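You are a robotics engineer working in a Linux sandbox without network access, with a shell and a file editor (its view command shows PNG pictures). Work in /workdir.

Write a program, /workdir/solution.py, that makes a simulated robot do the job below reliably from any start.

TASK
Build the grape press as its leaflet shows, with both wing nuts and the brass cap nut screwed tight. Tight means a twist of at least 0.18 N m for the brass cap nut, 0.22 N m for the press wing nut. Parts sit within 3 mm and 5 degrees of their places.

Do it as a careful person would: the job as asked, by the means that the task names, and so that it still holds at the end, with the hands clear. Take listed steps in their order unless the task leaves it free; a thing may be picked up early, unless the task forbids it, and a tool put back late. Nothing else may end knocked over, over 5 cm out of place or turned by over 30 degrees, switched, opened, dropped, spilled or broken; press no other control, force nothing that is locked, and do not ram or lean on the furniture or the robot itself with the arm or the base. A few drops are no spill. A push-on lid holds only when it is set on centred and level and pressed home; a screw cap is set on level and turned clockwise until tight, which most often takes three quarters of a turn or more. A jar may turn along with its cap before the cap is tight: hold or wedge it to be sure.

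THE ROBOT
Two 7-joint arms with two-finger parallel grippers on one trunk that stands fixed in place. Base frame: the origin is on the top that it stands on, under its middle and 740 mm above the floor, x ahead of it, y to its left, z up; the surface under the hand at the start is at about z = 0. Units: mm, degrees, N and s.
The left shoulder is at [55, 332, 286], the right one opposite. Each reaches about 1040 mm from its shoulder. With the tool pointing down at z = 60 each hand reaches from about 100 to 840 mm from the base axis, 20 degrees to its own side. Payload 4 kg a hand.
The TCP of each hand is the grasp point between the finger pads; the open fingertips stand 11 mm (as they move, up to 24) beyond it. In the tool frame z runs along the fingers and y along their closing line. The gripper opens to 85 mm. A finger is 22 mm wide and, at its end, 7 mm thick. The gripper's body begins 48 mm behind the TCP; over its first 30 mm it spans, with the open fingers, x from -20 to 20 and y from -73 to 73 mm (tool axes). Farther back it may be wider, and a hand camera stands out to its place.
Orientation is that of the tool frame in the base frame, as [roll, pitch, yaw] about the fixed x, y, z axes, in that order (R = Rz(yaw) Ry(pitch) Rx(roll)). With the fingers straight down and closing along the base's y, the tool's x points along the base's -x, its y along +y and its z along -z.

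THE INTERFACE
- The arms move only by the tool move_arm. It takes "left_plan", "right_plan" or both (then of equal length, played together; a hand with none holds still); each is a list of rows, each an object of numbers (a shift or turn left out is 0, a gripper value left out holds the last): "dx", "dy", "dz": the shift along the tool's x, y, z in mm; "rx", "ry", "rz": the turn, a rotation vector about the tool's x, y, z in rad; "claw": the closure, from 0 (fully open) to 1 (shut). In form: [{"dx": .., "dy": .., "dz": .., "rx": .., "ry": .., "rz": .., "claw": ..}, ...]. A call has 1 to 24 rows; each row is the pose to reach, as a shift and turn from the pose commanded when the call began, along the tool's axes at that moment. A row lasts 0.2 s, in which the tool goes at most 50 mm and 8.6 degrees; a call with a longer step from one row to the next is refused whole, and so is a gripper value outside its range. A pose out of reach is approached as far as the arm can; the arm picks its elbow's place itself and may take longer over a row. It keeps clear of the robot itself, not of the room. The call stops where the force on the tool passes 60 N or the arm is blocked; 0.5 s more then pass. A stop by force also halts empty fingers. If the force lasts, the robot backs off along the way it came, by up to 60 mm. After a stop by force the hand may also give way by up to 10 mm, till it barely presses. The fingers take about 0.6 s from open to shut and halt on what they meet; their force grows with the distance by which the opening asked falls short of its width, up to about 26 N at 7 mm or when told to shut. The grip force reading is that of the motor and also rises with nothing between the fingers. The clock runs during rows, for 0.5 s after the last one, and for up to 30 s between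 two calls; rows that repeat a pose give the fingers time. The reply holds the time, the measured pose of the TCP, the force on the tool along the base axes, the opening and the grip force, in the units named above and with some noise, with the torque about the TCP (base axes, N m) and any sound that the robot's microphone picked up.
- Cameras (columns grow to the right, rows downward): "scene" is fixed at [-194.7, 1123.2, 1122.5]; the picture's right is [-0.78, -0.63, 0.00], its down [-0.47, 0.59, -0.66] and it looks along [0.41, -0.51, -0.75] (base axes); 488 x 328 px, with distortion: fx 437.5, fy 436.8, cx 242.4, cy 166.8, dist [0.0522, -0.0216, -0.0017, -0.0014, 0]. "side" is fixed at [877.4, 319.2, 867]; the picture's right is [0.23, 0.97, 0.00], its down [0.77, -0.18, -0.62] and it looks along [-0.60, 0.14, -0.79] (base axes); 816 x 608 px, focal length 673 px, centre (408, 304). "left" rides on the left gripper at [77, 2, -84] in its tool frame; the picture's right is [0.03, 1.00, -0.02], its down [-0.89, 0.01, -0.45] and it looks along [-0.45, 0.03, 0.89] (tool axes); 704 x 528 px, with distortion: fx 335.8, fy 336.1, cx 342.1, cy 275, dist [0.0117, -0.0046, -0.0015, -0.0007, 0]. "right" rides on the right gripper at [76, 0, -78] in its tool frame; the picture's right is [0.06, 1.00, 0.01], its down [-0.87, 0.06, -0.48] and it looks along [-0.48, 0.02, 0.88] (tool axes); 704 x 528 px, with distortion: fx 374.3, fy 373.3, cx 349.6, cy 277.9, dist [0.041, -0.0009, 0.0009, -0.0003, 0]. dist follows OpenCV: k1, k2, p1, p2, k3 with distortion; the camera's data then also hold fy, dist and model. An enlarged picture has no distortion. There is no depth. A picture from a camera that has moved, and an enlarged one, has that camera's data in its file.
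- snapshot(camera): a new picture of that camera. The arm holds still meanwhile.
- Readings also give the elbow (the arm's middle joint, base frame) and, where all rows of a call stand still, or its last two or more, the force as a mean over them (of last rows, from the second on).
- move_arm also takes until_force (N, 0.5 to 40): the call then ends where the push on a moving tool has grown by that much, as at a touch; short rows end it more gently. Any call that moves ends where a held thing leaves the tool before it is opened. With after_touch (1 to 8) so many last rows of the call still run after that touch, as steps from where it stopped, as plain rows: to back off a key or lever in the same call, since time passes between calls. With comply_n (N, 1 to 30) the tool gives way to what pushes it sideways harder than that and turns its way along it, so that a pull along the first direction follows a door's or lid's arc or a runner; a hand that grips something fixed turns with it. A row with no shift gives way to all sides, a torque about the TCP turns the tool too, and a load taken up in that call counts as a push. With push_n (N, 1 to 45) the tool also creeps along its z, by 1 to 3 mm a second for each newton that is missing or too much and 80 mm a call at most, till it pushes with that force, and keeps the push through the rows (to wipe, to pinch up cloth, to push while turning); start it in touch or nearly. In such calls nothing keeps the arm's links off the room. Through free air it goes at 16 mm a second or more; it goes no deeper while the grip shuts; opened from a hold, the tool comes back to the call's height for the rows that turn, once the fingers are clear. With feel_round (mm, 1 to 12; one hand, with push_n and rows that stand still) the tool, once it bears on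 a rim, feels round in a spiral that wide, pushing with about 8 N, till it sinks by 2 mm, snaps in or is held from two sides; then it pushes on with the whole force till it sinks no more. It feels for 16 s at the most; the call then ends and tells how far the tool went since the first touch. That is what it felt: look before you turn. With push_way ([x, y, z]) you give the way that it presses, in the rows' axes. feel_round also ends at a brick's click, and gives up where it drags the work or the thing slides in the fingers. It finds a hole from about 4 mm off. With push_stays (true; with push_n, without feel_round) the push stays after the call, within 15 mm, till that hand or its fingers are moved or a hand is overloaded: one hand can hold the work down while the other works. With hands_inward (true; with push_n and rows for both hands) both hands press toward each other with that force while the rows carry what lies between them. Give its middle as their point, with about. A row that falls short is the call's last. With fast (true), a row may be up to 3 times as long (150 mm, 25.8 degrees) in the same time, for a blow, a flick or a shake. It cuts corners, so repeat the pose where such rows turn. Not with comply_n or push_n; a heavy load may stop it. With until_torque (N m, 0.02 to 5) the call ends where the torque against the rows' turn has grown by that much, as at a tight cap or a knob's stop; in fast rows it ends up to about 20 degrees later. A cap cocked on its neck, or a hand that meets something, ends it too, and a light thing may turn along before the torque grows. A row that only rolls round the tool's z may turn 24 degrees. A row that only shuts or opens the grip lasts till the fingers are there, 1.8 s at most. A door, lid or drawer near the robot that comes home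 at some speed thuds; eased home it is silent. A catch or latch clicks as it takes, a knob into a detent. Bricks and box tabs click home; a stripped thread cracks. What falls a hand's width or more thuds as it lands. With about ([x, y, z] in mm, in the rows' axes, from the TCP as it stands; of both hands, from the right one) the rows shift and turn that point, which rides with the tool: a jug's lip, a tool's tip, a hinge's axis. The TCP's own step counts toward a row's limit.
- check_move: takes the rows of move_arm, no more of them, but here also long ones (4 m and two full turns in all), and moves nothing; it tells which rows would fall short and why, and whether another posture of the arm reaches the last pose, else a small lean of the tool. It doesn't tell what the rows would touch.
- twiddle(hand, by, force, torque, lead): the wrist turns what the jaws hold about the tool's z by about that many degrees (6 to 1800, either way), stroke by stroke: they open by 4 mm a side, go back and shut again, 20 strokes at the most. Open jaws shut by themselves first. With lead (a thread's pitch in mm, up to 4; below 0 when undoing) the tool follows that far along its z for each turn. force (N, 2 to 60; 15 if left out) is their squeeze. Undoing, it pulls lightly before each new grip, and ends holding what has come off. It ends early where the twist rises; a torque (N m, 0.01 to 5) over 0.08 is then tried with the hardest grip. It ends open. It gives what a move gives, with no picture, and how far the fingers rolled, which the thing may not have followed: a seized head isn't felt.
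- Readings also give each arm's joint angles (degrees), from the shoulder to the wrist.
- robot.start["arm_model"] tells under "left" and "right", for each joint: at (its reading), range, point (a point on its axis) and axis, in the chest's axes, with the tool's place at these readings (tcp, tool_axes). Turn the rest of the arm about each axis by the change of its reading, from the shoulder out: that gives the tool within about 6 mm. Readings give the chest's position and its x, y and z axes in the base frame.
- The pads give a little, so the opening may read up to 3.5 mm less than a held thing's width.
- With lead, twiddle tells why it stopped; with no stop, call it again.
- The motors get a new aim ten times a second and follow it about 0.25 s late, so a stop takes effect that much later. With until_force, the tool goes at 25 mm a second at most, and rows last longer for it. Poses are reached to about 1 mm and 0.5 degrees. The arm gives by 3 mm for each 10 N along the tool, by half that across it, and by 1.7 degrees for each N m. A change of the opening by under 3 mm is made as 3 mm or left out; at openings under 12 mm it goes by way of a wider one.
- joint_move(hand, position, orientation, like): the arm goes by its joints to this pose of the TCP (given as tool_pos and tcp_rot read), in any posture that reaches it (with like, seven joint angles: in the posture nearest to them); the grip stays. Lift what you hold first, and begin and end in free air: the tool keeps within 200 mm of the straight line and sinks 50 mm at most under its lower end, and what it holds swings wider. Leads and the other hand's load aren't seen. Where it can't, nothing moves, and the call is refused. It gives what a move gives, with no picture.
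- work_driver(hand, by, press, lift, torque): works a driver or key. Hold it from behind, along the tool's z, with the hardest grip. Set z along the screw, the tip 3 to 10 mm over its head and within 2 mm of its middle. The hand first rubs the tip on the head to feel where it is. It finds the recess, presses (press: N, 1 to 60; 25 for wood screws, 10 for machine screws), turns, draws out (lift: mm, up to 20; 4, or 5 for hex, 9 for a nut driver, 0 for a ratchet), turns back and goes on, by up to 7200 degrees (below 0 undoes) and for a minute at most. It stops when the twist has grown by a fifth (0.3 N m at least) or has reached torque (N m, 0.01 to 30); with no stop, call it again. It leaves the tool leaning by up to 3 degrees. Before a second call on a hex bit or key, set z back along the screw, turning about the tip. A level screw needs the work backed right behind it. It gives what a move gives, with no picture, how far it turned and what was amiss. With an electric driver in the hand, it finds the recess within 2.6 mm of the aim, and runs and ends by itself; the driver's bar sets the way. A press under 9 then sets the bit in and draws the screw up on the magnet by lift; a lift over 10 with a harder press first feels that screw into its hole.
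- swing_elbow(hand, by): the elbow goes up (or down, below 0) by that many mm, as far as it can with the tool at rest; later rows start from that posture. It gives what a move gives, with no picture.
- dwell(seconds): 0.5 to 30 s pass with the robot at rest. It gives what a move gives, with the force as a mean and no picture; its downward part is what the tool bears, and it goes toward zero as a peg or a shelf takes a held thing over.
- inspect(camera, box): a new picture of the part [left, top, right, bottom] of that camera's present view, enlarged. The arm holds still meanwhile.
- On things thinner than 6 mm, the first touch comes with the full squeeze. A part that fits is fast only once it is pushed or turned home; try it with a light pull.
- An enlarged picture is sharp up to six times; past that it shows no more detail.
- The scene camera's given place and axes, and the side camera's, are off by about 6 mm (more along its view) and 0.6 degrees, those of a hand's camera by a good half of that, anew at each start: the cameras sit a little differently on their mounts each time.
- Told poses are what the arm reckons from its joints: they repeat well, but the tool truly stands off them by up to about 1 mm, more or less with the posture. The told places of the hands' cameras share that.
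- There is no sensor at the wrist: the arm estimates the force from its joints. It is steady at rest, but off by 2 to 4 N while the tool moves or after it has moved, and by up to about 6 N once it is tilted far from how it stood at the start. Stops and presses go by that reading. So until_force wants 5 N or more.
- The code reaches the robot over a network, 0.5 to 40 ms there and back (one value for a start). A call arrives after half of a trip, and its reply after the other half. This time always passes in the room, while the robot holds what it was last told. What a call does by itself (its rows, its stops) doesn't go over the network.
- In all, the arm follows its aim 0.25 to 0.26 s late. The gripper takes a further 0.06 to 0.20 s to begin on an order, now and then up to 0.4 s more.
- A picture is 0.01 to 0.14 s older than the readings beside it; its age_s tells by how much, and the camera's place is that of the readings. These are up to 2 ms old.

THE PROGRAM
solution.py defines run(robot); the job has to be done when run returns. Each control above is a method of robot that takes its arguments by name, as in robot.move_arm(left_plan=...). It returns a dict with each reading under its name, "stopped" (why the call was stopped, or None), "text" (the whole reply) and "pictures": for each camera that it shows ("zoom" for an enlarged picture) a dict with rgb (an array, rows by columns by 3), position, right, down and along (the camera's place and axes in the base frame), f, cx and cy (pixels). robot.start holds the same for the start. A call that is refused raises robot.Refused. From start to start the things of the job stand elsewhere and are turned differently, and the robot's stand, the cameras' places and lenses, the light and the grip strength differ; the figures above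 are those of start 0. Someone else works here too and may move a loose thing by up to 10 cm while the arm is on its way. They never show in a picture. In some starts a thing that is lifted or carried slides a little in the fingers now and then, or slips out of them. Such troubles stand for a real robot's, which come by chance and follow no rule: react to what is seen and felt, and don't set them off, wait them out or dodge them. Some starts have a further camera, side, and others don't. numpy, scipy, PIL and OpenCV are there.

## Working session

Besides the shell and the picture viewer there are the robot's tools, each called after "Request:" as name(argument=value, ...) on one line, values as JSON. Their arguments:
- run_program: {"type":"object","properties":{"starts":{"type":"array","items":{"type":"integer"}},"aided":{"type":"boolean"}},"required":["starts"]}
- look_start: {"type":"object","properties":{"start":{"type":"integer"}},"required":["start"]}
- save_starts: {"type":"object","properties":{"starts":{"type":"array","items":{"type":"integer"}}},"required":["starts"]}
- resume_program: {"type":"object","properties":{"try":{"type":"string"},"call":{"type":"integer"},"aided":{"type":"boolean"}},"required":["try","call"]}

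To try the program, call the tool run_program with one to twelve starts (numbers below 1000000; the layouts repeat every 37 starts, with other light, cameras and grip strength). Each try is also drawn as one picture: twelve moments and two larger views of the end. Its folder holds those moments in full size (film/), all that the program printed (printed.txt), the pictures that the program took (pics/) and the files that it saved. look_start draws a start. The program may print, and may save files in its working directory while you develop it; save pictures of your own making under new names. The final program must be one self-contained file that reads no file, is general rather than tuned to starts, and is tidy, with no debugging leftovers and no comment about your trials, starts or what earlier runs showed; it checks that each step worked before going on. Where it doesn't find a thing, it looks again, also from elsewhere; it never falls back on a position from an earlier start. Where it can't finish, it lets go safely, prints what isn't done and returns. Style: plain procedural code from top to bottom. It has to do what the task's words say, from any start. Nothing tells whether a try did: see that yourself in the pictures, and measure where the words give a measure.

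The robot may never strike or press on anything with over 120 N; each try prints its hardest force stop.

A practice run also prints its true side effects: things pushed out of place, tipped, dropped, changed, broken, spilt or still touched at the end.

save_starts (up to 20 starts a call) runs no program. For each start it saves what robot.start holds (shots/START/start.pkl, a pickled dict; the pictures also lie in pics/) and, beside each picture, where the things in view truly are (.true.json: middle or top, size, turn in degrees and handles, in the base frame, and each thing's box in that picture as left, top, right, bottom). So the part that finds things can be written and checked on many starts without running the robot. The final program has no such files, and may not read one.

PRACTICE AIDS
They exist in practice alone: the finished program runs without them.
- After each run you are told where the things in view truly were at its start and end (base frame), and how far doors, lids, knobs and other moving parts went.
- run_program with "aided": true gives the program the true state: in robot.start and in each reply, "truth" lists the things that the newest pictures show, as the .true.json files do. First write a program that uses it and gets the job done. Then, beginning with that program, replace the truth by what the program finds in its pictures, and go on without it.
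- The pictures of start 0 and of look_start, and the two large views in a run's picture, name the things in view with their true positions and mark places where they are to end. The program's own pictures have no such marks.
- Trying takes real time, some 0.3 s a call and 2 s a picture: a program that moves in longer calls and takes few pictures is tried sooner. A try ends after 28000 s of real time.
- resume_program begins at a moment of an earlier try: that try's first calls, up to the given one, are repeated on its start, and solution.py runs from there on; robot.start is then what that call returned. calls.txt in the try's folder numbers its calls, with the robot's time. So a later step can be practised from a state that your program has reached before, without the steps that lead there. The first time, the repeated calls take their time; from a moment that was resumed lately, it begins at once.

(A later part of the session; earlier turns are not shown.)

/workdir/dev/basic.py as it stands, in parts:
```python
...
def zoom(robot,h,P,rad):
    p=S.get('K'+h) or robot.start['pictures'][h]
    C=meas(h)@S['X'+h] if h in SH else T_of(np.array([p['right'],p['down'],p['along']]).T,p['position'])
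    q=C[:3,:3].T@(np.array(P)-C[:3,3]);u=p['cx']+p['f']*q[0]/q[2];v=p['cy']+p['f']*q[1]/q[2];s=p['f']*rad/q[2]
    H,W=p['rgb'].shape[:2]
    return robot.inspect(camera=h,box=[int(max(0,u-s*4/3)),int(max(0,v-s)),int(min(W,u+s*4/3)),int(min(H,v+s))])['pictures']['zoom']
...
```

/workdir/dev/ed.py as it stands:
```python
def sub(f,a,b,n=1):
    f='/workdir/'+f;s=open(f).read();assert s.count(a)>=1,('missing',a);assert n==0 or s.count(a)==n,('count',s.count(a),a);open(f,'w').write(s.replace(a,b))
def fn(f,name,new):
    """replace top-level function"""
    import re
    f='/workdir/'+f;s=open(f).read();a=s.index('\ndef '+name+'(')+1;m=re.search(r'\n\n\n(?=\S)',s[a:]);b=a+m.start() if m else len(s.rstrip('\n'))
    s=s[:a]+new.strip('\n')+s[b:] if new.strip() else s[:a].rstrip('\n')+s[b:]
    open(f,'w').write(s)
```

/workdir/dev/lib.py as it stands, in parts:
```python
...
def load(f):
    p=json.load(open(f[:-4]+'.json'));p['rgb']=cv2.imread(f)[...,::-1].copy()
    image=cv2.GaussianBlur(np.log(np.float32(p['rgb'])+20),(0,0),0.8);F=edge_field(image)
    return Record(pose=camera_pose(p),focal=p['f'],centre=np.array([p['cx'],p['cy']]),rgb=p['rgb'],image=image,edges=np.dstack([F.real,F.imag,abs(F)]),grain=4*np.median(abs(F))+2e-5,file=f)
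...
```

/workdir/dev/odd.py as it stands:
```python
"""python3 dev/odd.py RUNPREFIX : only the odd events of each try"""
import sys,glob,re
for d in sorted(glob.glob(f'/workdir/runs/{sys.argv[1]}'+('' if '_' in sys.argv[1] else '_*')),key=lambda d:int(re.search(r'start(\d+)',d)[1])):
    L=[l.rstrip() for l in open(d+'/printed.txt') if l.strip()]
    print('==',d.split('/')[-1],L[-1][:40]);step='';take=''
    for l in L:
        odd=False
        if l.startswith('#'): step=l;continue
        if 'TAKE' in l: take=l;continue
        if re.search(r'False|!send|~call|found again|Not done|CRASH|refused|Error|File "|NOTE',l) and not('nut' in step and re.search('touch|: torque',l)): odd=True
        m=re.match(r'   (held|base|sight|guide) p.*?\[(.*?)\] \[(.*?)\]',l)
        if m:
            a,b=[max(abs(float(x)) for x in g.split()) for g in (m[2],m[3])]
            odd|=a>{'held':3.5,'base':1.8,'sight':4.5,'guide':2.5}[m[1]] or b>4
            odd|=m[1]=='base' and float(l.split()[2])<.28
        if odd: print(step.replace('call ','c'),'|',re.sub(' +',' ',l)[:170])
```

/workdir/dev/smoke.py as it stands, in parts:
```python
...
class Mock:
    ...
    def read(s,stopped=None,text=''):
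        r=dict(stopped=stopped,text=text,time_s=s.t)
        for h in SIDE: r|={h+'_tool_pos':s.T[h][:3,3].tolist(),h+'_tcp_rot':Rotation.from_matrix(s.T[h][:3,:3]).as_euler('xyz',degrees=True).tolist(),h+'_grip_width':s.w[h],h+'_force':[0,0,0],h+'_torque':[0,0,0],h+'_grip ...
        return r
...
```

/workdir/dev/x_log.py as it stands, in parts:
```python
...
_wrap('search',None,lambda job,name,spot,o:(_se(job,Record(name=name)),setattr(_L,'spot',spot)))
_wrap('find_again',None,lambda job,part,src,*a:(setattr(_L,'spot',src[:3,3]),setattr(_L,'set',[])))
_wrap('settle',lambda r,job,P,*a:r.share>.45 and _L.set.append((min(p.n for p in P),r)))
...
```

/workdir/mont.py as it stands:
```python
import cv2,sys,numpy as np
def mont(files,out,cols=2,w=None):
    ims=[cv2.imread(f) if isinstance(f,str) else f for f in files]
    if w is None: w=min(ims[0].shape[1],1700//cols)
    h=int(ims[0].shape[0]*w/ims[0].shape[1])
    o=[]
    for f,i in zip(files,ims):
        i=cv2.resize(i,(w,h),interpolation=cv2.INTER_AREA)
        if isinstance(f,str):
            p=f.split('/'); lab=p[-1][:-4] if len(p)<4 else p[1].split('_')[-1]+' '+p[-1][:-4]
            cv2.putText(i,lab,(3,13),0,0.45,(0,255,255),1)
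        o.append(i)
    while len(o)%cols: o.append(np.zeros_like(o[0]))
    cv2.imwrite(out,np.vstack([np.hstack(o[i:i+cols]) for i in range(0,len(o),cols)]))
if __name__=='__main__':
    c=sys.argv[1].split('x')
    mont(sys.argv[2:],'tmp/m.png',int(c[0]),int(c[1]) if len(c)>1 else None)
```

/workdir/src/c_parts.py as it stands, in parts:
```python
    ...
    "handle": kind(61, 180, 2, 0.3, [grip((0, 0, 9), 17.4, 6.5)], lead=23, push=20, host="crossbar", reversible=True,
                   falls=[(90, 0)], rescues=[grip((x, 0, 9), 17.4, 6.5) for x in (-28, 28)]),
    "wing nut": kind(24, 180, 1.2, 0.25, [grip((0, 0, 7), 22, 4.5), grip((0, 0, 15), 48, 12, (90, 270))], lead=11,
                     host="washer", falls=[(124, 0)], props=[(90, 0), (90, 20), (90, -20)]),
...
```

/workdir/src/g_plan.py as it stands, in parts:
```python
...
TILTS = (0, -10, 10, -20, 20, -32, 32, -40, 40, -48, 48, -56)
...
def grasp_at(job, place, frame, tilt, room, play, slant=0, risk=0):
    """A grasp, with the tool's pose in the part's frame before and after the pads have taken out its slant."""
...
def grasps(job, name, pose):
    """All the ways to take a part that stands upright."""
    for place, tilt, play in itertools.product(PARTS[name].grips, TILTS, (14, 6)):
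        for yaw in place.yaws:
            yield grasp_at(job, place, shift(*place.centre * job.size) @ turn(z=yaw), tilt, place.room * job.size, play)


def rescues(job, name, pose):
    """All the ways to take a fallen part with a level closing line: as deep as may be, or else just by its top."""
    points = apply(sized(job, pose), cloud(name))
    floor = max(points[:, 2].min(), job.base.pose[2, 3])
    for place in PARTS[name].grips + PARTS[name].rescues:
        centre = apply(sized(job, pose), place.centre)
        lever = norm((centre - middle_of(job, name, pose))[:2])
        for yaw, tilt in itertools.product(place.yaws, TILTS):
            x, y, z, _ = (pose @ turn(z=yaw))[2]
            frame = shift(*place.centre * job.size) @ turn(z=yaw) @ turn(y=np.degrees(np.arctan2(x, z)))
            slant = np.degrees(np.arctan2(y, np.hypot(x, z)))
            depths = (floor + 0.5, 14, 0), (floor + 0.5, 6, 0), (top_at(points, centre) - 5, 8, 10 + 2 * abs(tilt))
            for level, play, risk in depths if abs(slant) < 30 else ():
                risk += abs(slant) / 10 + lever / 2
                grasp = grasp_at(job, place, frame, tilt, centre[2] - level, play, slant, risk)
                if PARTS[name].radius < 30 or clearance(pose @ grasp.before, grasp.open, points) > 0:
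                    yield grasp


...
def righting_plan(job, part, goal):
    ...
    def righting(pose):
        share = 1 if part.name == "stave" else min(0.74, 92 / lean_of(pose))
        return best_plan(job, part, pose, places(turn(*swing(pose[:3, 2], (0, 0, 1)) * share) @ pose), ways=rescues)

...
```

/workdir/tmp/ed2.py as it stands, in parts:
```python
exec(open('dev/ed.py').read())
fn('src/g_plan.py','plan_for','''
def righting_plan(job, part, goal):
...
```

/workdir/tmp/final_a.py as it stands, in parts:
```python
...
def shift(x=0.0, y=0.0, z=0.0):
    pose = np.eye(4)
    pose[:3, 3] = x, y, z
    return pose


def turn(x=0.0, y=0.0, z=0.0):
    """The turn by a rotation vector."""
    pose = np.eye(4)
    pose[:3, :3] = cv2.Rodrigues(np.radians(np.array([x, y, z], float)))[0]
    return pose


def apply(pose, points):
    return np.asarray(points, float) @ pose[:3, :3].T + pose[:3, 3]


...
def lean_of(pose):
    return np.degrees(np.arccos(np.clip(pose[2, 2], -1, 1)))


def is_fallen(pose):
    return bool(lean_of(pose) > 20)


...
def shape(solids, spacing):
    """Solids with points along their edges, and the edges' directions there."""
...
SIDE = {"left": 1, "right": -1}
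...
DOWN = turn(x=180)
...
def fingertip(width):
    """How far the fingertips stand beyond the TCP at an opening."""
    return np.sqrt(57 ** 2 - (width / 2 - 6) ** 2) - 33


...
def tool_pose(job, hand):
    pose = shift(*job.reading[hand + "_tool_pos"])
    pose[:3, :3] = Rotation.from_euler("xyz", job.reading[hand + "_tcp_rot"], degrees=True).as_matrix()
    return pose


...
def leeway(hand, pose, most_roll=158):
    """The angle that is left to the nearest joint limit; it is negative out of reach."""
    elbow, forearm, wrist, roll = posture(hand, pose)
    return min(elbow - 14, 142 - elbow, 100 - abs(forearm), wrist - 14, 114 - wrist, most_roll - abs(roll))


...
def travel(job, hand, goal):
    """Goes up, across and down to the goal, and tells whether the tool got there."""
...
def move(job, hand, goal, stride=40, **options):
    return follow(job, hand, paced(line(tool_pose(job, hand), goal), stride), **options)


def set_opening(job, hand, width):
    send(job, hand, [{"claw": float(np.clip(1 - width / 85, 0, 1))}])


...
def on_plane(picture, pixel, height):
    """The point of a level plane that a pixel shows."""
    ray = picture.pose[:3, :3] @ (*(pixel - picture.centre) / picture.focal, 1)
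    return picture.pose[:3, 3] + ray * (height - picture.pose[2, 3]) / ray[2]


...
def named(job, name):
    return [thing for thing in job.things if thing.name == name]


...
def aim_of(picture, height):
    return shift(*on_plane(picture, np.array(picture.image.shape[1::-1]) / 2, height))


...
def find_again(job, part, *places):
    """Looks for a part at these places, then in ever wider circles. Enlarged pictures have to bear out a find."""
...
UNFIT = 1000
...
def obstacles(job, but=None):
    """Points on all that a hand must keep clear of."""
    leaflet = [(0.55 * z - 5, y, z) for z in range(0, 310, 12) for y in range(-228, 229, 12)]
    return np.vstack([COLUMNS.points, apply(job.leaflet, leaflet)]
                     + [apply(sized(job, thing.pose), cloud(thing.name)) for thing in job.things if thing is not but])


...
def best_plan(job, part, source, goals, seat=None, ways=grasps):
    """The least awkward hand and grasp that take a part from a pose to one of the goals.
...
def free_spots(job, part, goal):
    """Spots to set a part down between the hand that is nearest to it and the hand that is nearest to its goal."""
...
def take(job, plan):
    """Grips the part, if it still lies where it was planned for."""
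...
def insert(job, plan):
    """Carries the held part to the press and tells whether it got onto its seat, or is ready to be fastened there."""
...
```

View /workdir/tmp/m.png

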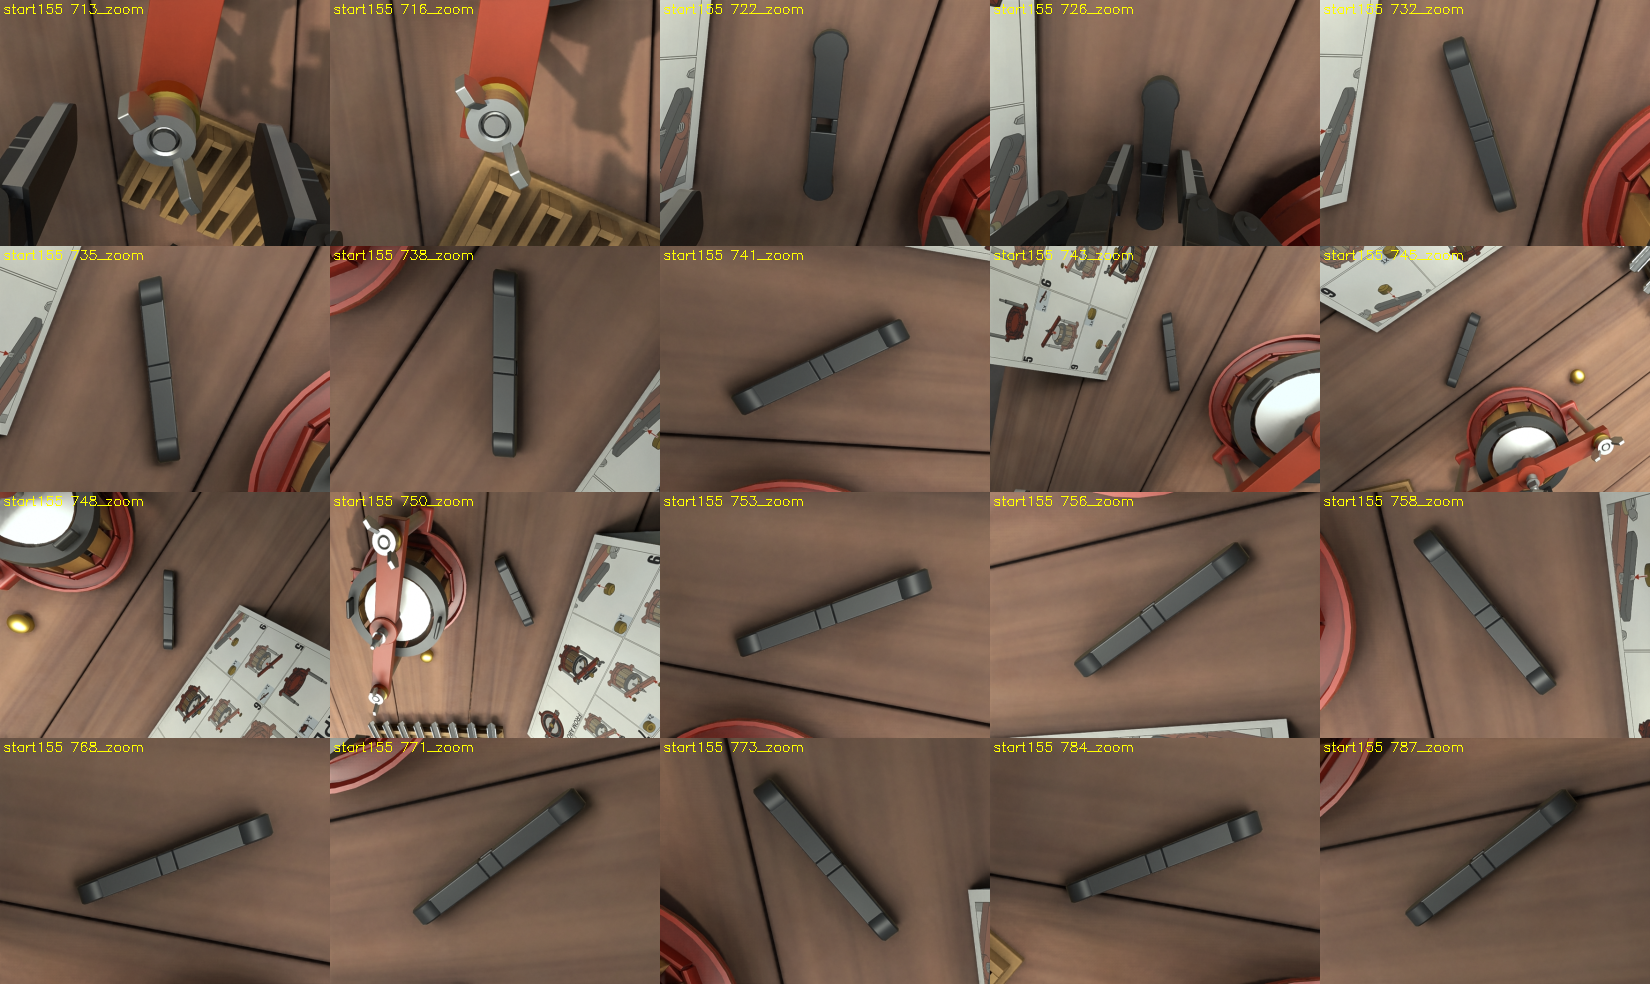

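```bash
cd /workdir && cat > dev/pl.py <<'EOF'
"""pl.py RUN t0 t1 [COLSxW]: pictures of an unlogged run between two times"""
import sys,glob
sys.path.insert(0,'/workdir')
from mont import mont
run=glob.glob('/workdir/runs/'+sys.argv[1])[0]
C=[l.split() for l in open(run+'/calls.txt')]
I=[(int(c[0]),float(c[1])) for c in C if c[3] in('inspect','snapshot')]
F=sorted(glob.glob(run+'/pics/*zoom.png'),key=lambda f:int(f.split('/')[-1].split('_')[0]))
S=[(f,i) for f,i in zip(F,I) if float(sys.argv[2])<=i[1]<=float(sys.argv[3])]
print([(f.split('/')[-1][:-9],*i) for f,i in S])
c=(sys.argv[4] if len(sys.argv)>4 else '5x330').split('x')
mont([f[9:] for f,i in S],'/workdir/tmp/m.png',int(c[0]),int(c[1]))
EOF
python3 dev/pl.py 067_start157 960 1140; sed -n '530,600p' runs/067_start157/calls.txt | tr '\n' ';'
```

```text
[('584', 533, 963.9), ('590', 539, 976.2), ('597', 545, 989.1), ('603', 551, 1002.0), ('609', 557, 1014.7), ('615', 563, 1027.0), ('622', 569, 1039.2), ('628', 575, 1052.3), ('634', 581, 1064.4), ('640', 587, 1076.9), ('647', 593, 1089.7), ('653', 599, 1099.3), ('656', 602, 1101.5), ('662', 608, 1116.2), ('666', 612, 1122.2), ('674', 620, 1138.8)]
530 957.0 s move_arm;531 962.3 s move_arm;532 963.9 s move_arm;533 963.9 s inspect;534 967.2 s move_arm;535 968.0 s move_arm;536 969.3 s move_arm;537 974.6 s move_arm;538 976.2 s move_arm;539 976.2 s inspect;540 980.3 s move_arm;541 981.1 s move_arm;542 982.2 s move_arm;543 987.5 s move_arm;544 989.1 s move_arm;545 989.1 s inspect;546 992.5 s move_arm;547 993.2 s move_arm;548 994.6 s move_arm;549 999.9 s move_arm;550 1002.0 s move_arm;551 1002.0 s inspect;552 1005.4 s move_arm;553 1006.1 s move_arm;554 1007.2 s move_arm;555 1012.6 s move_arm;556 1014.6 s move_arm;557 1014.7 s inspect;558 1018.0 s move_arm;559 1018.8 s move_arm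;560 1020.1 s move_arm;561 1025.5 s move_arm;562 1027.0 s move_arm;563 1027.0 s inspect;564 1030.4 s move_arm;565 1031.1 s move_arm;566 1032.3 s move_arm;567 1037.6 s move_arm;568 1039.2 s move_arm;569 1039.2 s inspect;570 1042.6 s move_arm;571 1043.3 s move_arm;572 1044.8 s move_arm;573 1050.2 s move_arm;574 1052.2 s move_arm;575 1052.3 s inspect;576 1055.6 s move_arm;577 1056.3 s move_arm;578 1057.5 s move_arm;579 1062.8 s move_arm;580 1064.4 s move_arm;581 1064.4 s inspect;582 1067.8 s move_arm;583 1068.5 s move_arm;584 1069.9 s move_arm;585 1075.2 s move_arm;586 1076.8 s move_arm;587 1076.9 s inspect;588 1079.9 s move_arm;589 1080.7 s move_arm;590 1082.0 s move_arm;591 1088.6 s move_arm;592 1089.7 s move_arm;593 1089.7 s inspect;594 1093.6 s move_arm;595 1094.3 s move_arm;596 1095.4 s move_arm;597 1097.6 s move_arm;598 1099.2 s move_arm;599 1099.3 s inspect;600 1100.1 s move_arm;
```

```bash
cd /workdir && python3 dev/pl.py 067_start157 1100 1290; sed -n '600,660p' runs/067_start157/calls.txt | tr '\n' ';'
```

```text
[('656', 602, 1101.5), ('662', 608, 1116.2), ('666', 612, 1122.2), ('674', 620, 1138.8), ('678', 623, 1146.3), ('681', 626, 1153.8), ('683', 628, 1163.1), ('687', 632, 1175.8), ('690', 635, 1185.5), ('692', 637, 1189.9), ('696', 640, 1227.8), ('701', 645, 1242.8), ('705', 649, 1255.2), ('708', 652, 1265.0)]
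600 1100.1 s move_arm;601 1101.5 s move_arm;602 1101.5 s inspect;603 1103.9 s move_arm;604 1109.4 s move_arm;605 1113.1 s move_arm;606 1115.3 s move_arm;607 1116.2 s move_arm;608 1116.2 s inspect;609 1117.5 s move_arm;610 1120.0 s move_arm;611 1122.2 s move_arm;612 1122.2 s inspect;613 1123.3 s move_arm;614 1124.6 s move_arm;615 1127.8 s move_arm;616 1129.0 s move_arm;617 1130.1 s move_arm;618 1136.5 s move_arm;619 1138.8 s move_arm;620 1138.8 s inspect;621 1144.2 s move_arm;622 1146.3 s move_arm;623 1146.3 s inspect;624 1151.8 s move_arm;625 1153.7 s move_arm;626 1153.8 s inspect;627 1163.1 s move_arm;628 1163.1 s inspect;629 1168.6 s move_arm;630 1170.3 s move_arm;631 1175.8 s move_arm;632 1175.8 s inspect;633 1182.1 s move_arm;634 1185.5 s move_arm;635 1185.5 s inspect;636 1189.9 s move_arm;637 1189.9 s inspect;638 1226.0 s move_arm;639 1227.8 s move_arm;640 1227.8 s inspect;641 1233.2 s move_arm;642 1235.7 s move_arm;643 1241.1 s move_arm;644 1242.8 s move_arm;645 1242.8 s inspect;646 1248.3 s move_arm;647 1250.1 s move_arm;648 1255.2 s move_arm;649 1255.2 s inspect;650 1260.2 s move_arm;651 1265.0 s move_arm;652 1265.0 s inspect;653 1299.8 s move_arm;654 1304.3 s move_arm;655 1304.3 s inspect;656 1309.9 s move_arm;657 1313.4 s move_arm;658 1313.4 s inspect;659 1320.0 s joint_move;660 1324.8 s move_arm;
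```

View /workdir/tmp/m.png

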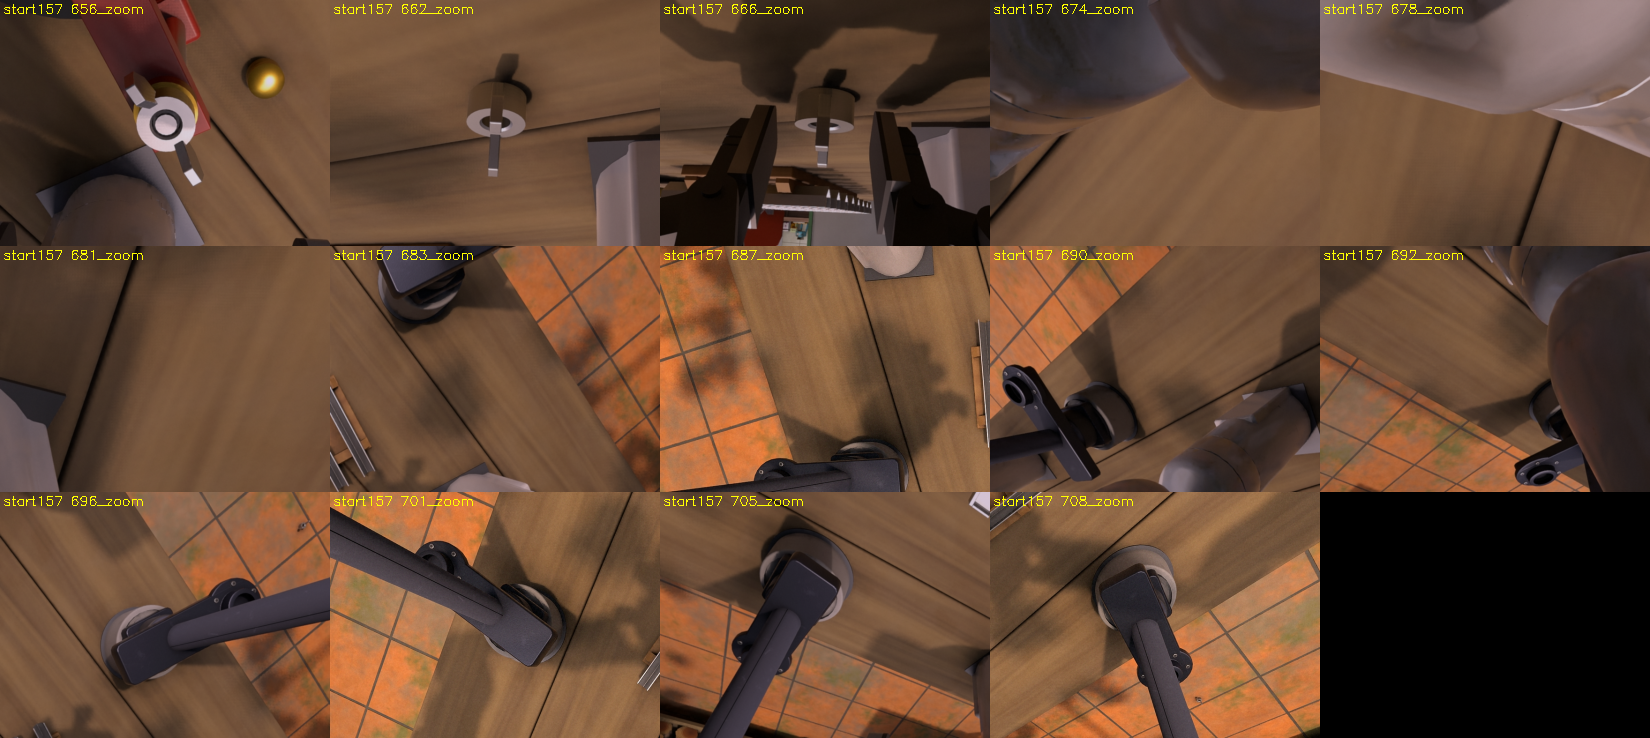

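```bash
cd /workdir && cat src/e_vision.py | head -120
```

```text
# ---------------------------------------------------------------- pictures

def camera_pose(shot):
    pose = shift(*shot["position"])
    pose[:3, :3] = Rotation.from_matrix(np.transpose([shot["right"], shot["down"], shot["along"]])).as_matrix()
    return pose


def project(picture, points):
    local = apply(inv(picture.pose), points)
    return picture.centre + picture.focal * local[..., :2] / np.maximum(local[..., 2:], 1)


def on_plane(picture, pixel, height):
    """The point of a level plane that a pixel shows."""
    ray = picture.pose[:3, :3] @ (*(pixel - picture.centre) / picture.focal, 1)
    return picture.pose[:3, 3] + ray * (height - picture.pose[2, 3]) / ray[2]


def inside(picture, pixels, margin):
    return ((pixels > margin) & (pixels < np.array(picture.image.shape[1::-1]) - 1 - margin)).all(-1)


def plan_view(picture, image, corner, cell, counts):
    """An image of the picture's size laid onto the level plane through corner, and where it covers it."""
    lens = np.array([[picture.focal, 0, picture.centre[0]], [0, picture.focal, picture.centre[1]], [0, 0, 1]])
    mapping = lens @ (inv(picture.pose) @ shift(*corner))[:3, [0, 1, 3]] @ np.diag([cell, cell, 1])
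    flags = cv2.INTER_LINEAR | cv2.WARP_INVERSE_MAP
    covered = cv2.warpPerspective(np.ones(image.shape[:2], np.uint8), mapping, counts, flags=flags)
    return (cv2.warpPerspective(image, mapping, counts, flags=flags, borderMode=cv2.BORDER_REPLICATE),
            cv2.erode(covered, np.ones((3, 3))))


def edge_field(image):
    """For each pixel, the squared colour gradient as a complex number with twice the gradient's angle."""
    gradient = cv2.Sobel(image, -1, 1, 0, scale=1 / 8) + 1j * cv2.Sobel(image, -1, 0, 1, scale=1 / 8)
    return np.einsum("ijk,ijk->ij", gradient, gradient)


def sized(job, pose):
    return pose @ np.diag([job.size, job.size, job.size, 1])


def middle_of(job, name, pose):
    return apply(sized(job, pose), SHAPES[name].points.mean(0))


def scan(job, picture, name, guess, reach, yaws, cell, count):
    """The poses at the height of the guess, and within reach of it, where the picture has most of a part's edges."""
    form, axes = SHAPES[name], shift(*-guess[:3, 3]) @ guess
    rest = sized(job, axes)
    points, ways = apply(rest, form.points), form.ways @ guess[:3, :3].T
    eyes = [apply(turn(z=angle), (170, 0, 500)) for angle in range(10, 360, 60)]
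    weights = sum(~hidden_by([(form, rest)], points, eye) for eye in eyes) * (abs(ways[:, 2]) < 0.35)
    radius = norm(points[:, :2], axis=1).max() + 2 * cell
    side = fft.next_fast_len(int(2 * (reach + radius) / cell) + 1)
    corner = guess[:3, 3] - (side // 2 * cell, side // 2 * cell, 0)
    image = cv2.GaussianBlur(picture.image, (0, 0), 0.5 * cell * picture.focal / norm((picture.pose - guess)[:3, 3]))
    levels, left = [], weights.copy()
    while len(levels) < 4 and left.sum() > 0.1 * weights.sum():
        near = abs(points[:, 2] - np.unique(points[:, 2].round())[:, None]) < 1.5 * cell
        chosen = near[np.argmax(near @ left)] & (left > 0)
        view, covered = plan_view(picture, image, corner + (0, 0, points[chosen, 2].mean()), cell, (side, side))
        field = edge_field(view)
        strength = abs(field)
        field *= covered / (strength + cv2.blur(strength, (7, 7)) + 1e-4)
        levels.append((chosen, fft.fft2(field)))
        left[chosen] = 0
    best, best_yaw = np.zeros((2, side, side), np.float32)
    for yaw in yaws:
        spin = np.exp(1j * np.radians(yaw))
        total = 0
        for chosen, spectrum in levels:
            places = points[chosen] @ (1, 1j, 0) * spin / cell
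            template = np.zeros((side, side), np.complex64)
            np.add.at(template, (places.imag.round().astype(int), places.real.round().astype(int)),
                      -weights[chosen] * (ways[chosen] @ (1, 1j, 0) * spin) ** 2)
            total = total + spectrum * fft.fft2(template).conj()
        match = fft.ifft2(total).real
        best_yaw[match > best] = yaw
        best = np.maximum(best, match)
    rows, columns = np.nonzero((best == cv2.dilate(best, np.ones((7, 7)))) & (best > 0))
    peaks = [peak for peak in zip(rows, columns) if abs(np.array(peak) - side // 2).max() * cell <= reach]
    return [shift(*corner + (column * cell, row * cell, 0)) @ turn(z=best_yaw[row, column]) @ axes
            for row, column in sorted(peaks, key=lambda peak: -best[peak])[:count]]


def slide_into_place(job, picture, name, poses, reach):
    """Shifts each pose, level and by up to reach, to where the picture has most of the part's edges."""
    form, eye = SHAPES[name], picture.pose[:3, 3]
    strength = picture.edges[..., 2]
    field = picture.edges[..., :2] / (strength + cv2.blur(strength, (9, 9)) + picture.grain)[..., None]
    field = np.complex64(cv2.GaussianBlur(field, (0, 0), 1.5)[::3, ::3] @ (1, 1j))
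    cells = int(reach * picture.focal / eye[2] / 3) + 1
    windows = np.lib.stride_tricks.sliding_window_view(np.pad(field, 3 * cells), (2 * cells + 1,) * 2)
    for pose in poses:
        placing, middle = sized(job, pose), middle_of(job, name, pose)
        points, ways = outline(form, apply(inv(placing), eye))
        facing = np.flatnonzero(~hidden_by([(form, placing)], apply(placing, points), eye))[::2]
        pixels, ahead = (project(picture, apply(placing, ends[facing])) for ends in (points, points + ways))
        tangents = (ahead - pixels) @ (1, -1j) + 1e-9
        columns, rows = np.clip(np.int32(pixels / 3 + 0.5) + 2 * cells, 0, np.array(windows.shape[1::-1]) - 1).T
        match = np.tensordot(np.complex64(-tangents ** 2 / abs(tangents)), windows[rows, columns], 1).real
        offset = 3 * (np.array(np.unravel_index(match.argmax(), match.shape))[::-1] - cells)
        found = on_plane(picture, project(picture, middle) + offset, middle[2])
        yield Record(pose=shift(*found - middle) @ pose, score=match.max() / np.sqrt(abs(tangents).sum()))


def edges_across(picture, pixels, normals, reach):
    """The places and the weights of the picture's edges along each normal."""
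    steps = np.arange(-reach - 1, reach + 2)
    spots = pixels[:, None] + steps[:, None] * normals[:, None]
    tangents = normals[:, None, ::-1] * (-1, 1)
    samples = sum(cv2.remap(picture.edges, np.float32(spots + along * tangents), None, cv2.INTER_LINEAR)
                  for along in (-2, 0, 2)) / 3
    doubled = (normals @ (1, 1j))[:, None] ** 2
    across = np.maximum(samples[..., 0] * doubled.real + samples[..., 1] * doubled.imag, 0)
    before, here, after = np.sqrt([across[:, :-2], across[:, 1:-1], across[:, 2:]])
```

```bash
cd /workdir && cat > dev/t24.py <<'EOF'
exec(open('dev/lib.py').read())
for n in (662,666,674,678,681,683,687,690,692,696,708):
    p=load(f'runs/067_start157/pics/{n}_zoom.png')
    print(n,p.pose[:3,3],'along',p.pose[:3,2],'aim',aim_of(p,5)[:3,3])
p=load('runs/067_start157/pics/708_zoom.png');k=p.image.shape[1]/330
print(on_plane(p,np.array([1197-990,699-492])*k,-740))
p=load('runs/067_start157/pics/683_zoom.png');k=p.image.shape[1]/330
print('edge',on_plane(p,np.array([495-330,20])*k,0),on_plane(p,np.array([640-330,230])*k,0))
EOF
python3 dev/t24.py; grep -h "left the tool\|leaves\|slip" runs/06[0-6]_*/printed.txt | head -20
```

```text
662 [-186.7  294.2  105.2] along [ 0.92 -0.18 -0.35] aim [ -9.93 250.12   5.  ]
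666 [-135.1  282.9   39.9] along [ 0.91 -0.19 -0.36] aim [ -4.34 248.88   5.  ]
674 [ 56.2 497.  489.7] along [-0.13  0.03 -0.99] aim [-25.86 253.96   5.  ]
678 [236.7 324.7 483.9] along [ 0.01 -0.15 -0.99] aim [-15.53 250.61   5.  ]
681 [211.6  21.2 443.6] along [-0.11  0.77 -0.63] aim [-25.71 258.68   5.  ]
683 [223.2 104.6 485.2] along [-0.04  0.18 -0.98] aim [-56.46 166.99   5.  ]
687 [209.6  36.2 548.2] along [-0.06 -0.09 -0.99] aim [-54.16 162.51   5.  ]
690 [-102.6  648.9  459.7] along [ 0.47 -0.45 -0.76] aim [-46.62 155.94   5.  ]
692 [  1.6 548.7 475.4] along [-0.56 -0.54 -0.63] aim [-63.63 145.     5.  ]
696 [224.4 -75.  486.9] along [-0.04  0.18 -0.98] aim [-56.9  -13.74   5.  ]
708 [296.4 -40.  510. ] along [-0.57  0.49 -0.66] aim [-64.   -14.89   5.  ]
[-1110.63     6.8   -740.  ]
edge [-117.58   35.87    0.  ] [-219.16  442.18    0.  ]
   !send c427 t765.9 left 4 row 4: the held thing left the tool (227.0 -300.6 64.4 y-90.2 l0.2) 
   !send c298 t619.9 left 8 row 6: the held thing left the tool (310.6 26.3 359.1 y47.6 l0.4) 
   !send c897 t1883.5 left 5 until_force row 3: the held thing left the tool (440.2 -151.3 77.6 y-157.7 l0.4) 
   !send c443 t841.2 left 8 row 5: the held thing left the tool (192.2 -320.0 217.9 y11.8 l6.5) 
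   !send c492 t944.5 left 9 row 1: the held thing left the tool (103.4 -2.2 73.9 y-10.1 l9.7) 
```

```bash
cd /workdir
cat dev/x_inj.py dev/x_short.py dev/ed.py mk.sh; cat dev/t17.py
```

```text
# ======== dev: deliberate drops
_I=Record(todo=None,armed=False,k=-1,n=0,s=0)
_DROPS=lambda r:[0,r.choice(range(1,11)),11,12];_LAST=12
_i0,_s0,_m0,_se0,_t0=insert,send,mount,search,take
def insert(job,plan):
    if _I.k in _I.todo: _I.todo.remove(_I.k);_I.armed=True
    try: return _i0(job,plan)
    finally: _I.armed=False
def send(job,hand,rows,**k):
    if _I.armed and tool_pose(job,hand)[2,3]>340:
        _I.armed=False;n=min(len(rows),max(2,int(_I.r.uniform(0,.85)*len(rows))+2))
        rows=[dict(r) for r in rows[:n]];rows[max(0,n-3)]['claw']=float(np.clip(1-(opening(job,hand)+8)/85,0,1))
        _s0(job,hand,rows);_s0(job,hand,[{'claw':.3}]);_s0(job,hand,[{'claw':1}]);job.reading['stopped']='stopped in INJECTED drop'
        return False
    return _s0(job,hand,rows,**k)
def search(*a):
    _I.s+=1
    if _I.s>5: raise Stuck('dev: too many searches')
    return _se0(*a)
def take(job,plan):
    _I.n+=1
    if _I.n>8: raise Stuck('dev: too many takes')
    return _t0(job,plan)
_d0=drag
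def drag(job,plan):
    _I.n+=1
    if _I.n>8: raise Stuck('dev: too many drags')
    return _d0(job,plan)
def mount(job,name,seat):
    if _I.todo is None: _I.r=np.random.default_rng(int(job.size*1e6));_I.todo=_DROPS(_I.r)
    _I.k+=1;_I.n=_I.s=0
    if _I.k>_LAST: raise Stuck('dev: end')
    try: _m0(job,name,seat)
    except Stuck as e:
        print('   NOTE GAVE UP',e)
        if name=='stave':
            loose=[t for t in named(job,name) if t.seat is None];bad=max(loose,key=lambda t:apart(t.pose,named(job,'rack')[0].pose)+10*lean_of(t.pose)+t.pose[2,3])
            job.things=[t for t in job.things if t is not bad]
        elif name not in('wing nut','strainer','hoop'): raise

_DROPS=lambda r:[1,2,3,4,4];_LAST=4
_st0=steps
def build_order(job):
    S=_st0(job);return S[:4]+S[12:13]
def sub(f,a,b,n=1):
    f='/workdir/'+f;s=open(f).read();assert s.count(a)>=1,('missing',a);assert n==0 or s.count(a)==n,('count',s.count(a),a);open(f,'w').write(s.replace(a,b))
def fn(f,name,new):
    """replace top-level function"""
    import re
    f='/workdir/'+f;s=open(f).read();a=s.index('\ndef '+name+'(')+1;m=re.search(r'\n\n\n(?=\S)',s[a:]);b=a+m.start() if m else len(s.rstrip('\n'))
    s=s[:a]+new.strip('\n')+s[b:] if new.strip() else s[:a].rstrip('\n')+s[b:]
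    open(f,'w').write(s)
#!/bin/sh
cd /workdir; cat src/*.py "$@" > solution.py; python3 -c "import solution" && wc -l solution.py
"""Monte Carlo: plans for parts dropped at random places; args: first last"""
exec(open('/workdir/dev/lib.py').read())
R=[d for d in sorted(glob.glob('/workdir/runs/041_*'))]
LS=[pickle.load(open(d+'/log.pkl','rb')) for d in R];LS=[L for L in LS if len(L['snaps'])>=19]
def case(i):
    r=np.random.default_rng(i);L=LS[i%len(LS)];k=r.choice([*range(1,11),13,14,15,16,15,16,17,18])
    job=Record(**pickle.loads(L['snaps'][k][1]));job.failed=[];name,seat=build_order(job)[k]
    part=[t for t in named(job,name) if t.seat is None][0];P=obstacles(job,but=part)
    while True:
        t=r.uniform(0,1);spot=part.pose[:3,3]*t+job.base.pose[:3,3]*(1-t)+r.normal(0,70,3);spot[2]=job.base.pose[2,3]
        F=PARTS[name].falls+[(0,0)]*(name not in('stave','wing nut'))*3+[(90,0)]*(name=='stave')*2;lean,roll=F[r.integers(len(F))]
        pose=resting(job,name,spot,turn(z=r.uniform(0,360))@turn(x=lean)@turn(z=roll));Q=apply(sized(job,pose),cloud(name))
        N=P[norm(P-spot,axis=1)<120]
        if is_taken(job,pose,[t for t in job.things if t is not part and t is not job.base]) or apart(shift(*spot),job.base.pose)<88: continue
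        if len(job.clutter) and norm(job.clutter-spot,axis=1).min()<40: continue
        if len(N)==0 or norm(N[:,None]-Q,axis=2).min()>3: break
    part.pose=pose;return job,name,seat,part
if __name__=='__main__':
  for i in (range(int(sys.argv[1]),int(sys.argv[2])) if sys.argv[1]!='-' else map(int,sys.argv[2:])):
    job,name,seat,part=case(i);t=time.time();m=middle_of(job,name,part.pose)
    try: p=plan_for(job,name,seat);o='%s cost %.0f tilt %d open+%.0f at %s -> l%.0f'%('OTHER' if p.part is not part else 'DRAG' if not p.grasp.width else 'seat' if p.seat is not None else 'move',p.cost,p.grasp.tilt,p.grasp.open-p.grasp.width,getattr(p.grasp,'centre',np.zeros(1)).round(),lean_of(p.goal))
    except AttributeError: o='STUCK'
    print(i,name,'l%.0f'%lean_of(part.pose),m[:2].round(),'sh %.0f base %.0f'%(min(norm((s-m)[:2]) for s in SHOULDER.values()),apart(shift(*m),job.base.pose)),'%.0fs'%(time.time()-t),o,flush=True)
```

```bash
cd /workdir && cp -r src tmp/src_067 && python3 - <<'EOF'
exec(open('dev/ed.py').read())
fn('src/c_parts.py','grip','''
def grip(centre, width, room, yaws=(0, 180), roll=0):
    """A place to take a part: its width there, how far below it the fingertips may go, and the tool's turns."""
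    turns = [turn(x=roll) @ turn(z=yaw) for yaw in yaws]
    return Record(centre=np.array(centre, float), width=width, room=room, turns=turns)
''')
sub('src/c_parts.py','''                   falls=[(90, 0)], rescues=[grip((x, 0, 9), 17.4, 6.5) for x in (-28, 28)]),''',
'''                   falls=[(90, 0)],
                   rescues=[grip((x, 0, 9), 17.4, 6.5) for x in (-28, 28)] + [grip((0, 0, 7), 14, 0, roll=90)]),''')
sub('src/g_plan.py','''        for yaw in place.yaws:
            yield grasp_at(job, place, shift(*place.centre * job.size) @ turn(z=yaw), tilt, place.room * job.size, play)''',
'''        for axes in place.turns:
            yield grasp_at(job, place, shift(*place.centre * job.size) @ axes, tilt, place.room * job.size, play)''')
sub('src/g_plan.py','''        for yaw, tilt in itertools.product(place.yaws, TILTS):
            x, y, z, _ = (pose @ turn(z=yaw))[2]
            frame = shift(*place.centre * job.size) @ turn(z=yaw) @ turn(y=np.degrees(np.arctan2(x, z)))''',
'''        for axes, tilt in itertools.product(place.turns, TILTS):
            x, y, z, _ = (pose @ axes)[2]
            frame = shift(*place.centre * job.size) @ axes @ turn(y=np.degrees(np.arctan2(x, z)))''')
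sub('src/g_plan.py','''share = 1 if part.name == "stave" else min(0.74, 92 / lean_of(pose))''','''share = {"stave": 1, "handle": 0.47}.get(part.name, min(0.74, 92 / lean_of(pose)))''')
EOF
grep -n "\.yaws" src/*.py dev/x_*.py
cat > dev/t25.py <<'EOF'
"""Monte Carlo: handle on its side"""
s=open('/workdir/dev/t17.py').read().replace("k=r.choice([*range(1,11),13,14,15,16,15,16,17,18])","k=17").replace("lean,roll=F[r.integers(len(F))]","lean,roll=90,0").replace("lean_of(p.goal))\n","lean_of(p.goal))+' risk %.0f tip %.1f'%(p.grasp.risk,apply(p.source@p.grasp.tool,(0,0,fingertip(14)))[2]-job.base.pose[2,3])\n")
exec(s)
EOF
python3 dev/t25.py 0 12
```

```text
0 handle l90 [377. 132.] sh 373 base 90 10s DRAG cost 117 tilt -56 open+0 at [0.] -> l90 risk 3 tip 29.2
1 handle l90 [486.  96.] sh 486 base 130 30s move cost 48 tilt 10 open+14 at [0. 0. 7.] -> l90 risk 0 tip 2.1
2 handle l90 [454.  -3.] sh 512 base 228 2s move cost 33 tilt 0 open+8 at [0. 0. 7.] -> l48 risk 25 tip 14.7
3 handle l90 [298. -84.] sh 343 base 113 26s move cost 51 tilt 20 open+14 at [0. 0. 7.] -> l90 risk 0 tip 4.1
4 handle l90 [425.  83.] sh 441 base 168 3s move cost 55 tilt 10 open+8 at [0. 0. 7.] -> l48 risk 45 tip 15.3
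5 handle l90 [388. 157.] sh 370 base 100 30s move cost 68 tilt -40 open+14 at [0. 0. 7.] -> l90 risk 0 tip 7.6
6 handle l90 [394. 390.] sh 339 base 114 30s DRAG cost 73 tilt 20 open+0 at [0.] -> l90 risk 0 tip 23.9
7 handle l90 [383.  31.] sh 440 base 109 26s move cost 55 tilt 20 open+14 at [0. 0. 7.] -> l90 risk 0 tip 4.0
8 handle l90 [355. 186.] sh 328 base 117 32s DRAG cost 73 tilt 20 open+0 at [0.] -> l90 risk 3 tip 23.8
9 handle l90 [494. -74.] sh 504 base 236 2s move cost 33 tilt 0 open+8 at [0. 0. 7.] -> l48 risk 25 tip 13.4
10 handle l90 [ 502. -113.] sh 493 base 278 2s move cost 33 tilt 0 open+8 at [0. 0. 7.] -> l48 risk 25 tip 14.7
11 handle l90 [493.  61.] sh 510 base 132 31s move cost 48 tilt 10 open+14 at [0. 0. 7.] -> l90 risk 0 tip 2.2
```

```bash
cd /workdir && cat > dev/x_side.py <<'EOF'

# ======== dev: lays the handle on its side first
_m1=mount
def mount(job,name,seat):
    if name=='handle':
        part=named(job,name)[0]
        for k in range(4):
            job.costs={};spots=free_spots(job,part,job.base.pose);P=np.vstack([obstacles(job,but=part),job.clutter]);O=[]
            plan=best_plan(job,part,part.pose,[part.pose])
            if plan.cost>=UNFIT or abs(plan.grasp.tilt)>10: break
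            for s in spots:
                for yaw in range(0,360,20):
                    for sg in(-1,1):
                        T=shift(*s+(0,0,75))@turn(z=yaw)@turn(x=sg*(72,66,78,60)[k])@DOWN
                        if leeway(plan.hand,T)>5 and leeway(plan.hand,shift(z=80)@T)>5:
                            A=apply(T,[(0,0,z) for z in range(-400,30,20)])
                            O.append((KDTree(P).query(A)[0].min(),T))
            if not O: break
            d,T=max(O,key=lambda o:o[0]);print('   NOTE laying',k,round(d))
            if d<110: break
            if not take(job,plan): continue
            move(job,plan.hand,shift(z=40)@tool_pose(job,plan.hand),12)
            travel(job,plan.hand,T);set_opening(job,plan.hand,50);part.pose=tool_pose(job,plan.hand)@plan.held
            find_again(job,part)
            if is_fallen(part.pose): print('   NOTE ON SIDE');break
    _m1(job,name,seat)
EOF
sed -i "s/lambda job,part,src,\*a:(setattr(_L,'spot',src\[:3,3\])/lambda job,part,*a:(setattr(_L,'spot',part.pose[:3,3])/" dev/x_log.py
cat > dev/x_short.py <<'EOF'

_st0=build_order
def build_order(job):
    S=_st0(job);return S[12:13]+S[17:18]
EOF
./mk.sh dev/x_side.py dev/x_short.py dev/x_log.py; cat dev/smoke.sh; cat dev/o.sh
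```

```text
1928 solution.py
#!/bin/sh
cd /workdir; python3 dev/smoke.py "$@" 2>&1 | grep -v -e '^   sight' -e '^   held' -e '^   guide' -e '^   pressed' -e '^   base' -e '^   took.*True' -e '^   short' -e '^#' -e 'cost [0-4]\.' -e torque -e 'tight True' | cut -c1-200
#!/bin/sh
cd /workdir; for r in "$@"; do python3 dev/odd.py $r | grep -v -e '~call' -e 'found again' -e 'refused joint' -e 'took.*False w [4-8][0-9]' -e 'hoop |  pressed' | sed 's/^#\([0-9]*\) c[0-9]* /\1 /;s/NOTE //;s/ w[0-9]* p/ p/;s/!send c[0-9]* t[0-9.]* //;s/\/1.0//g' | tr -s ' ' | cut -c1-${W:-150}; done
```

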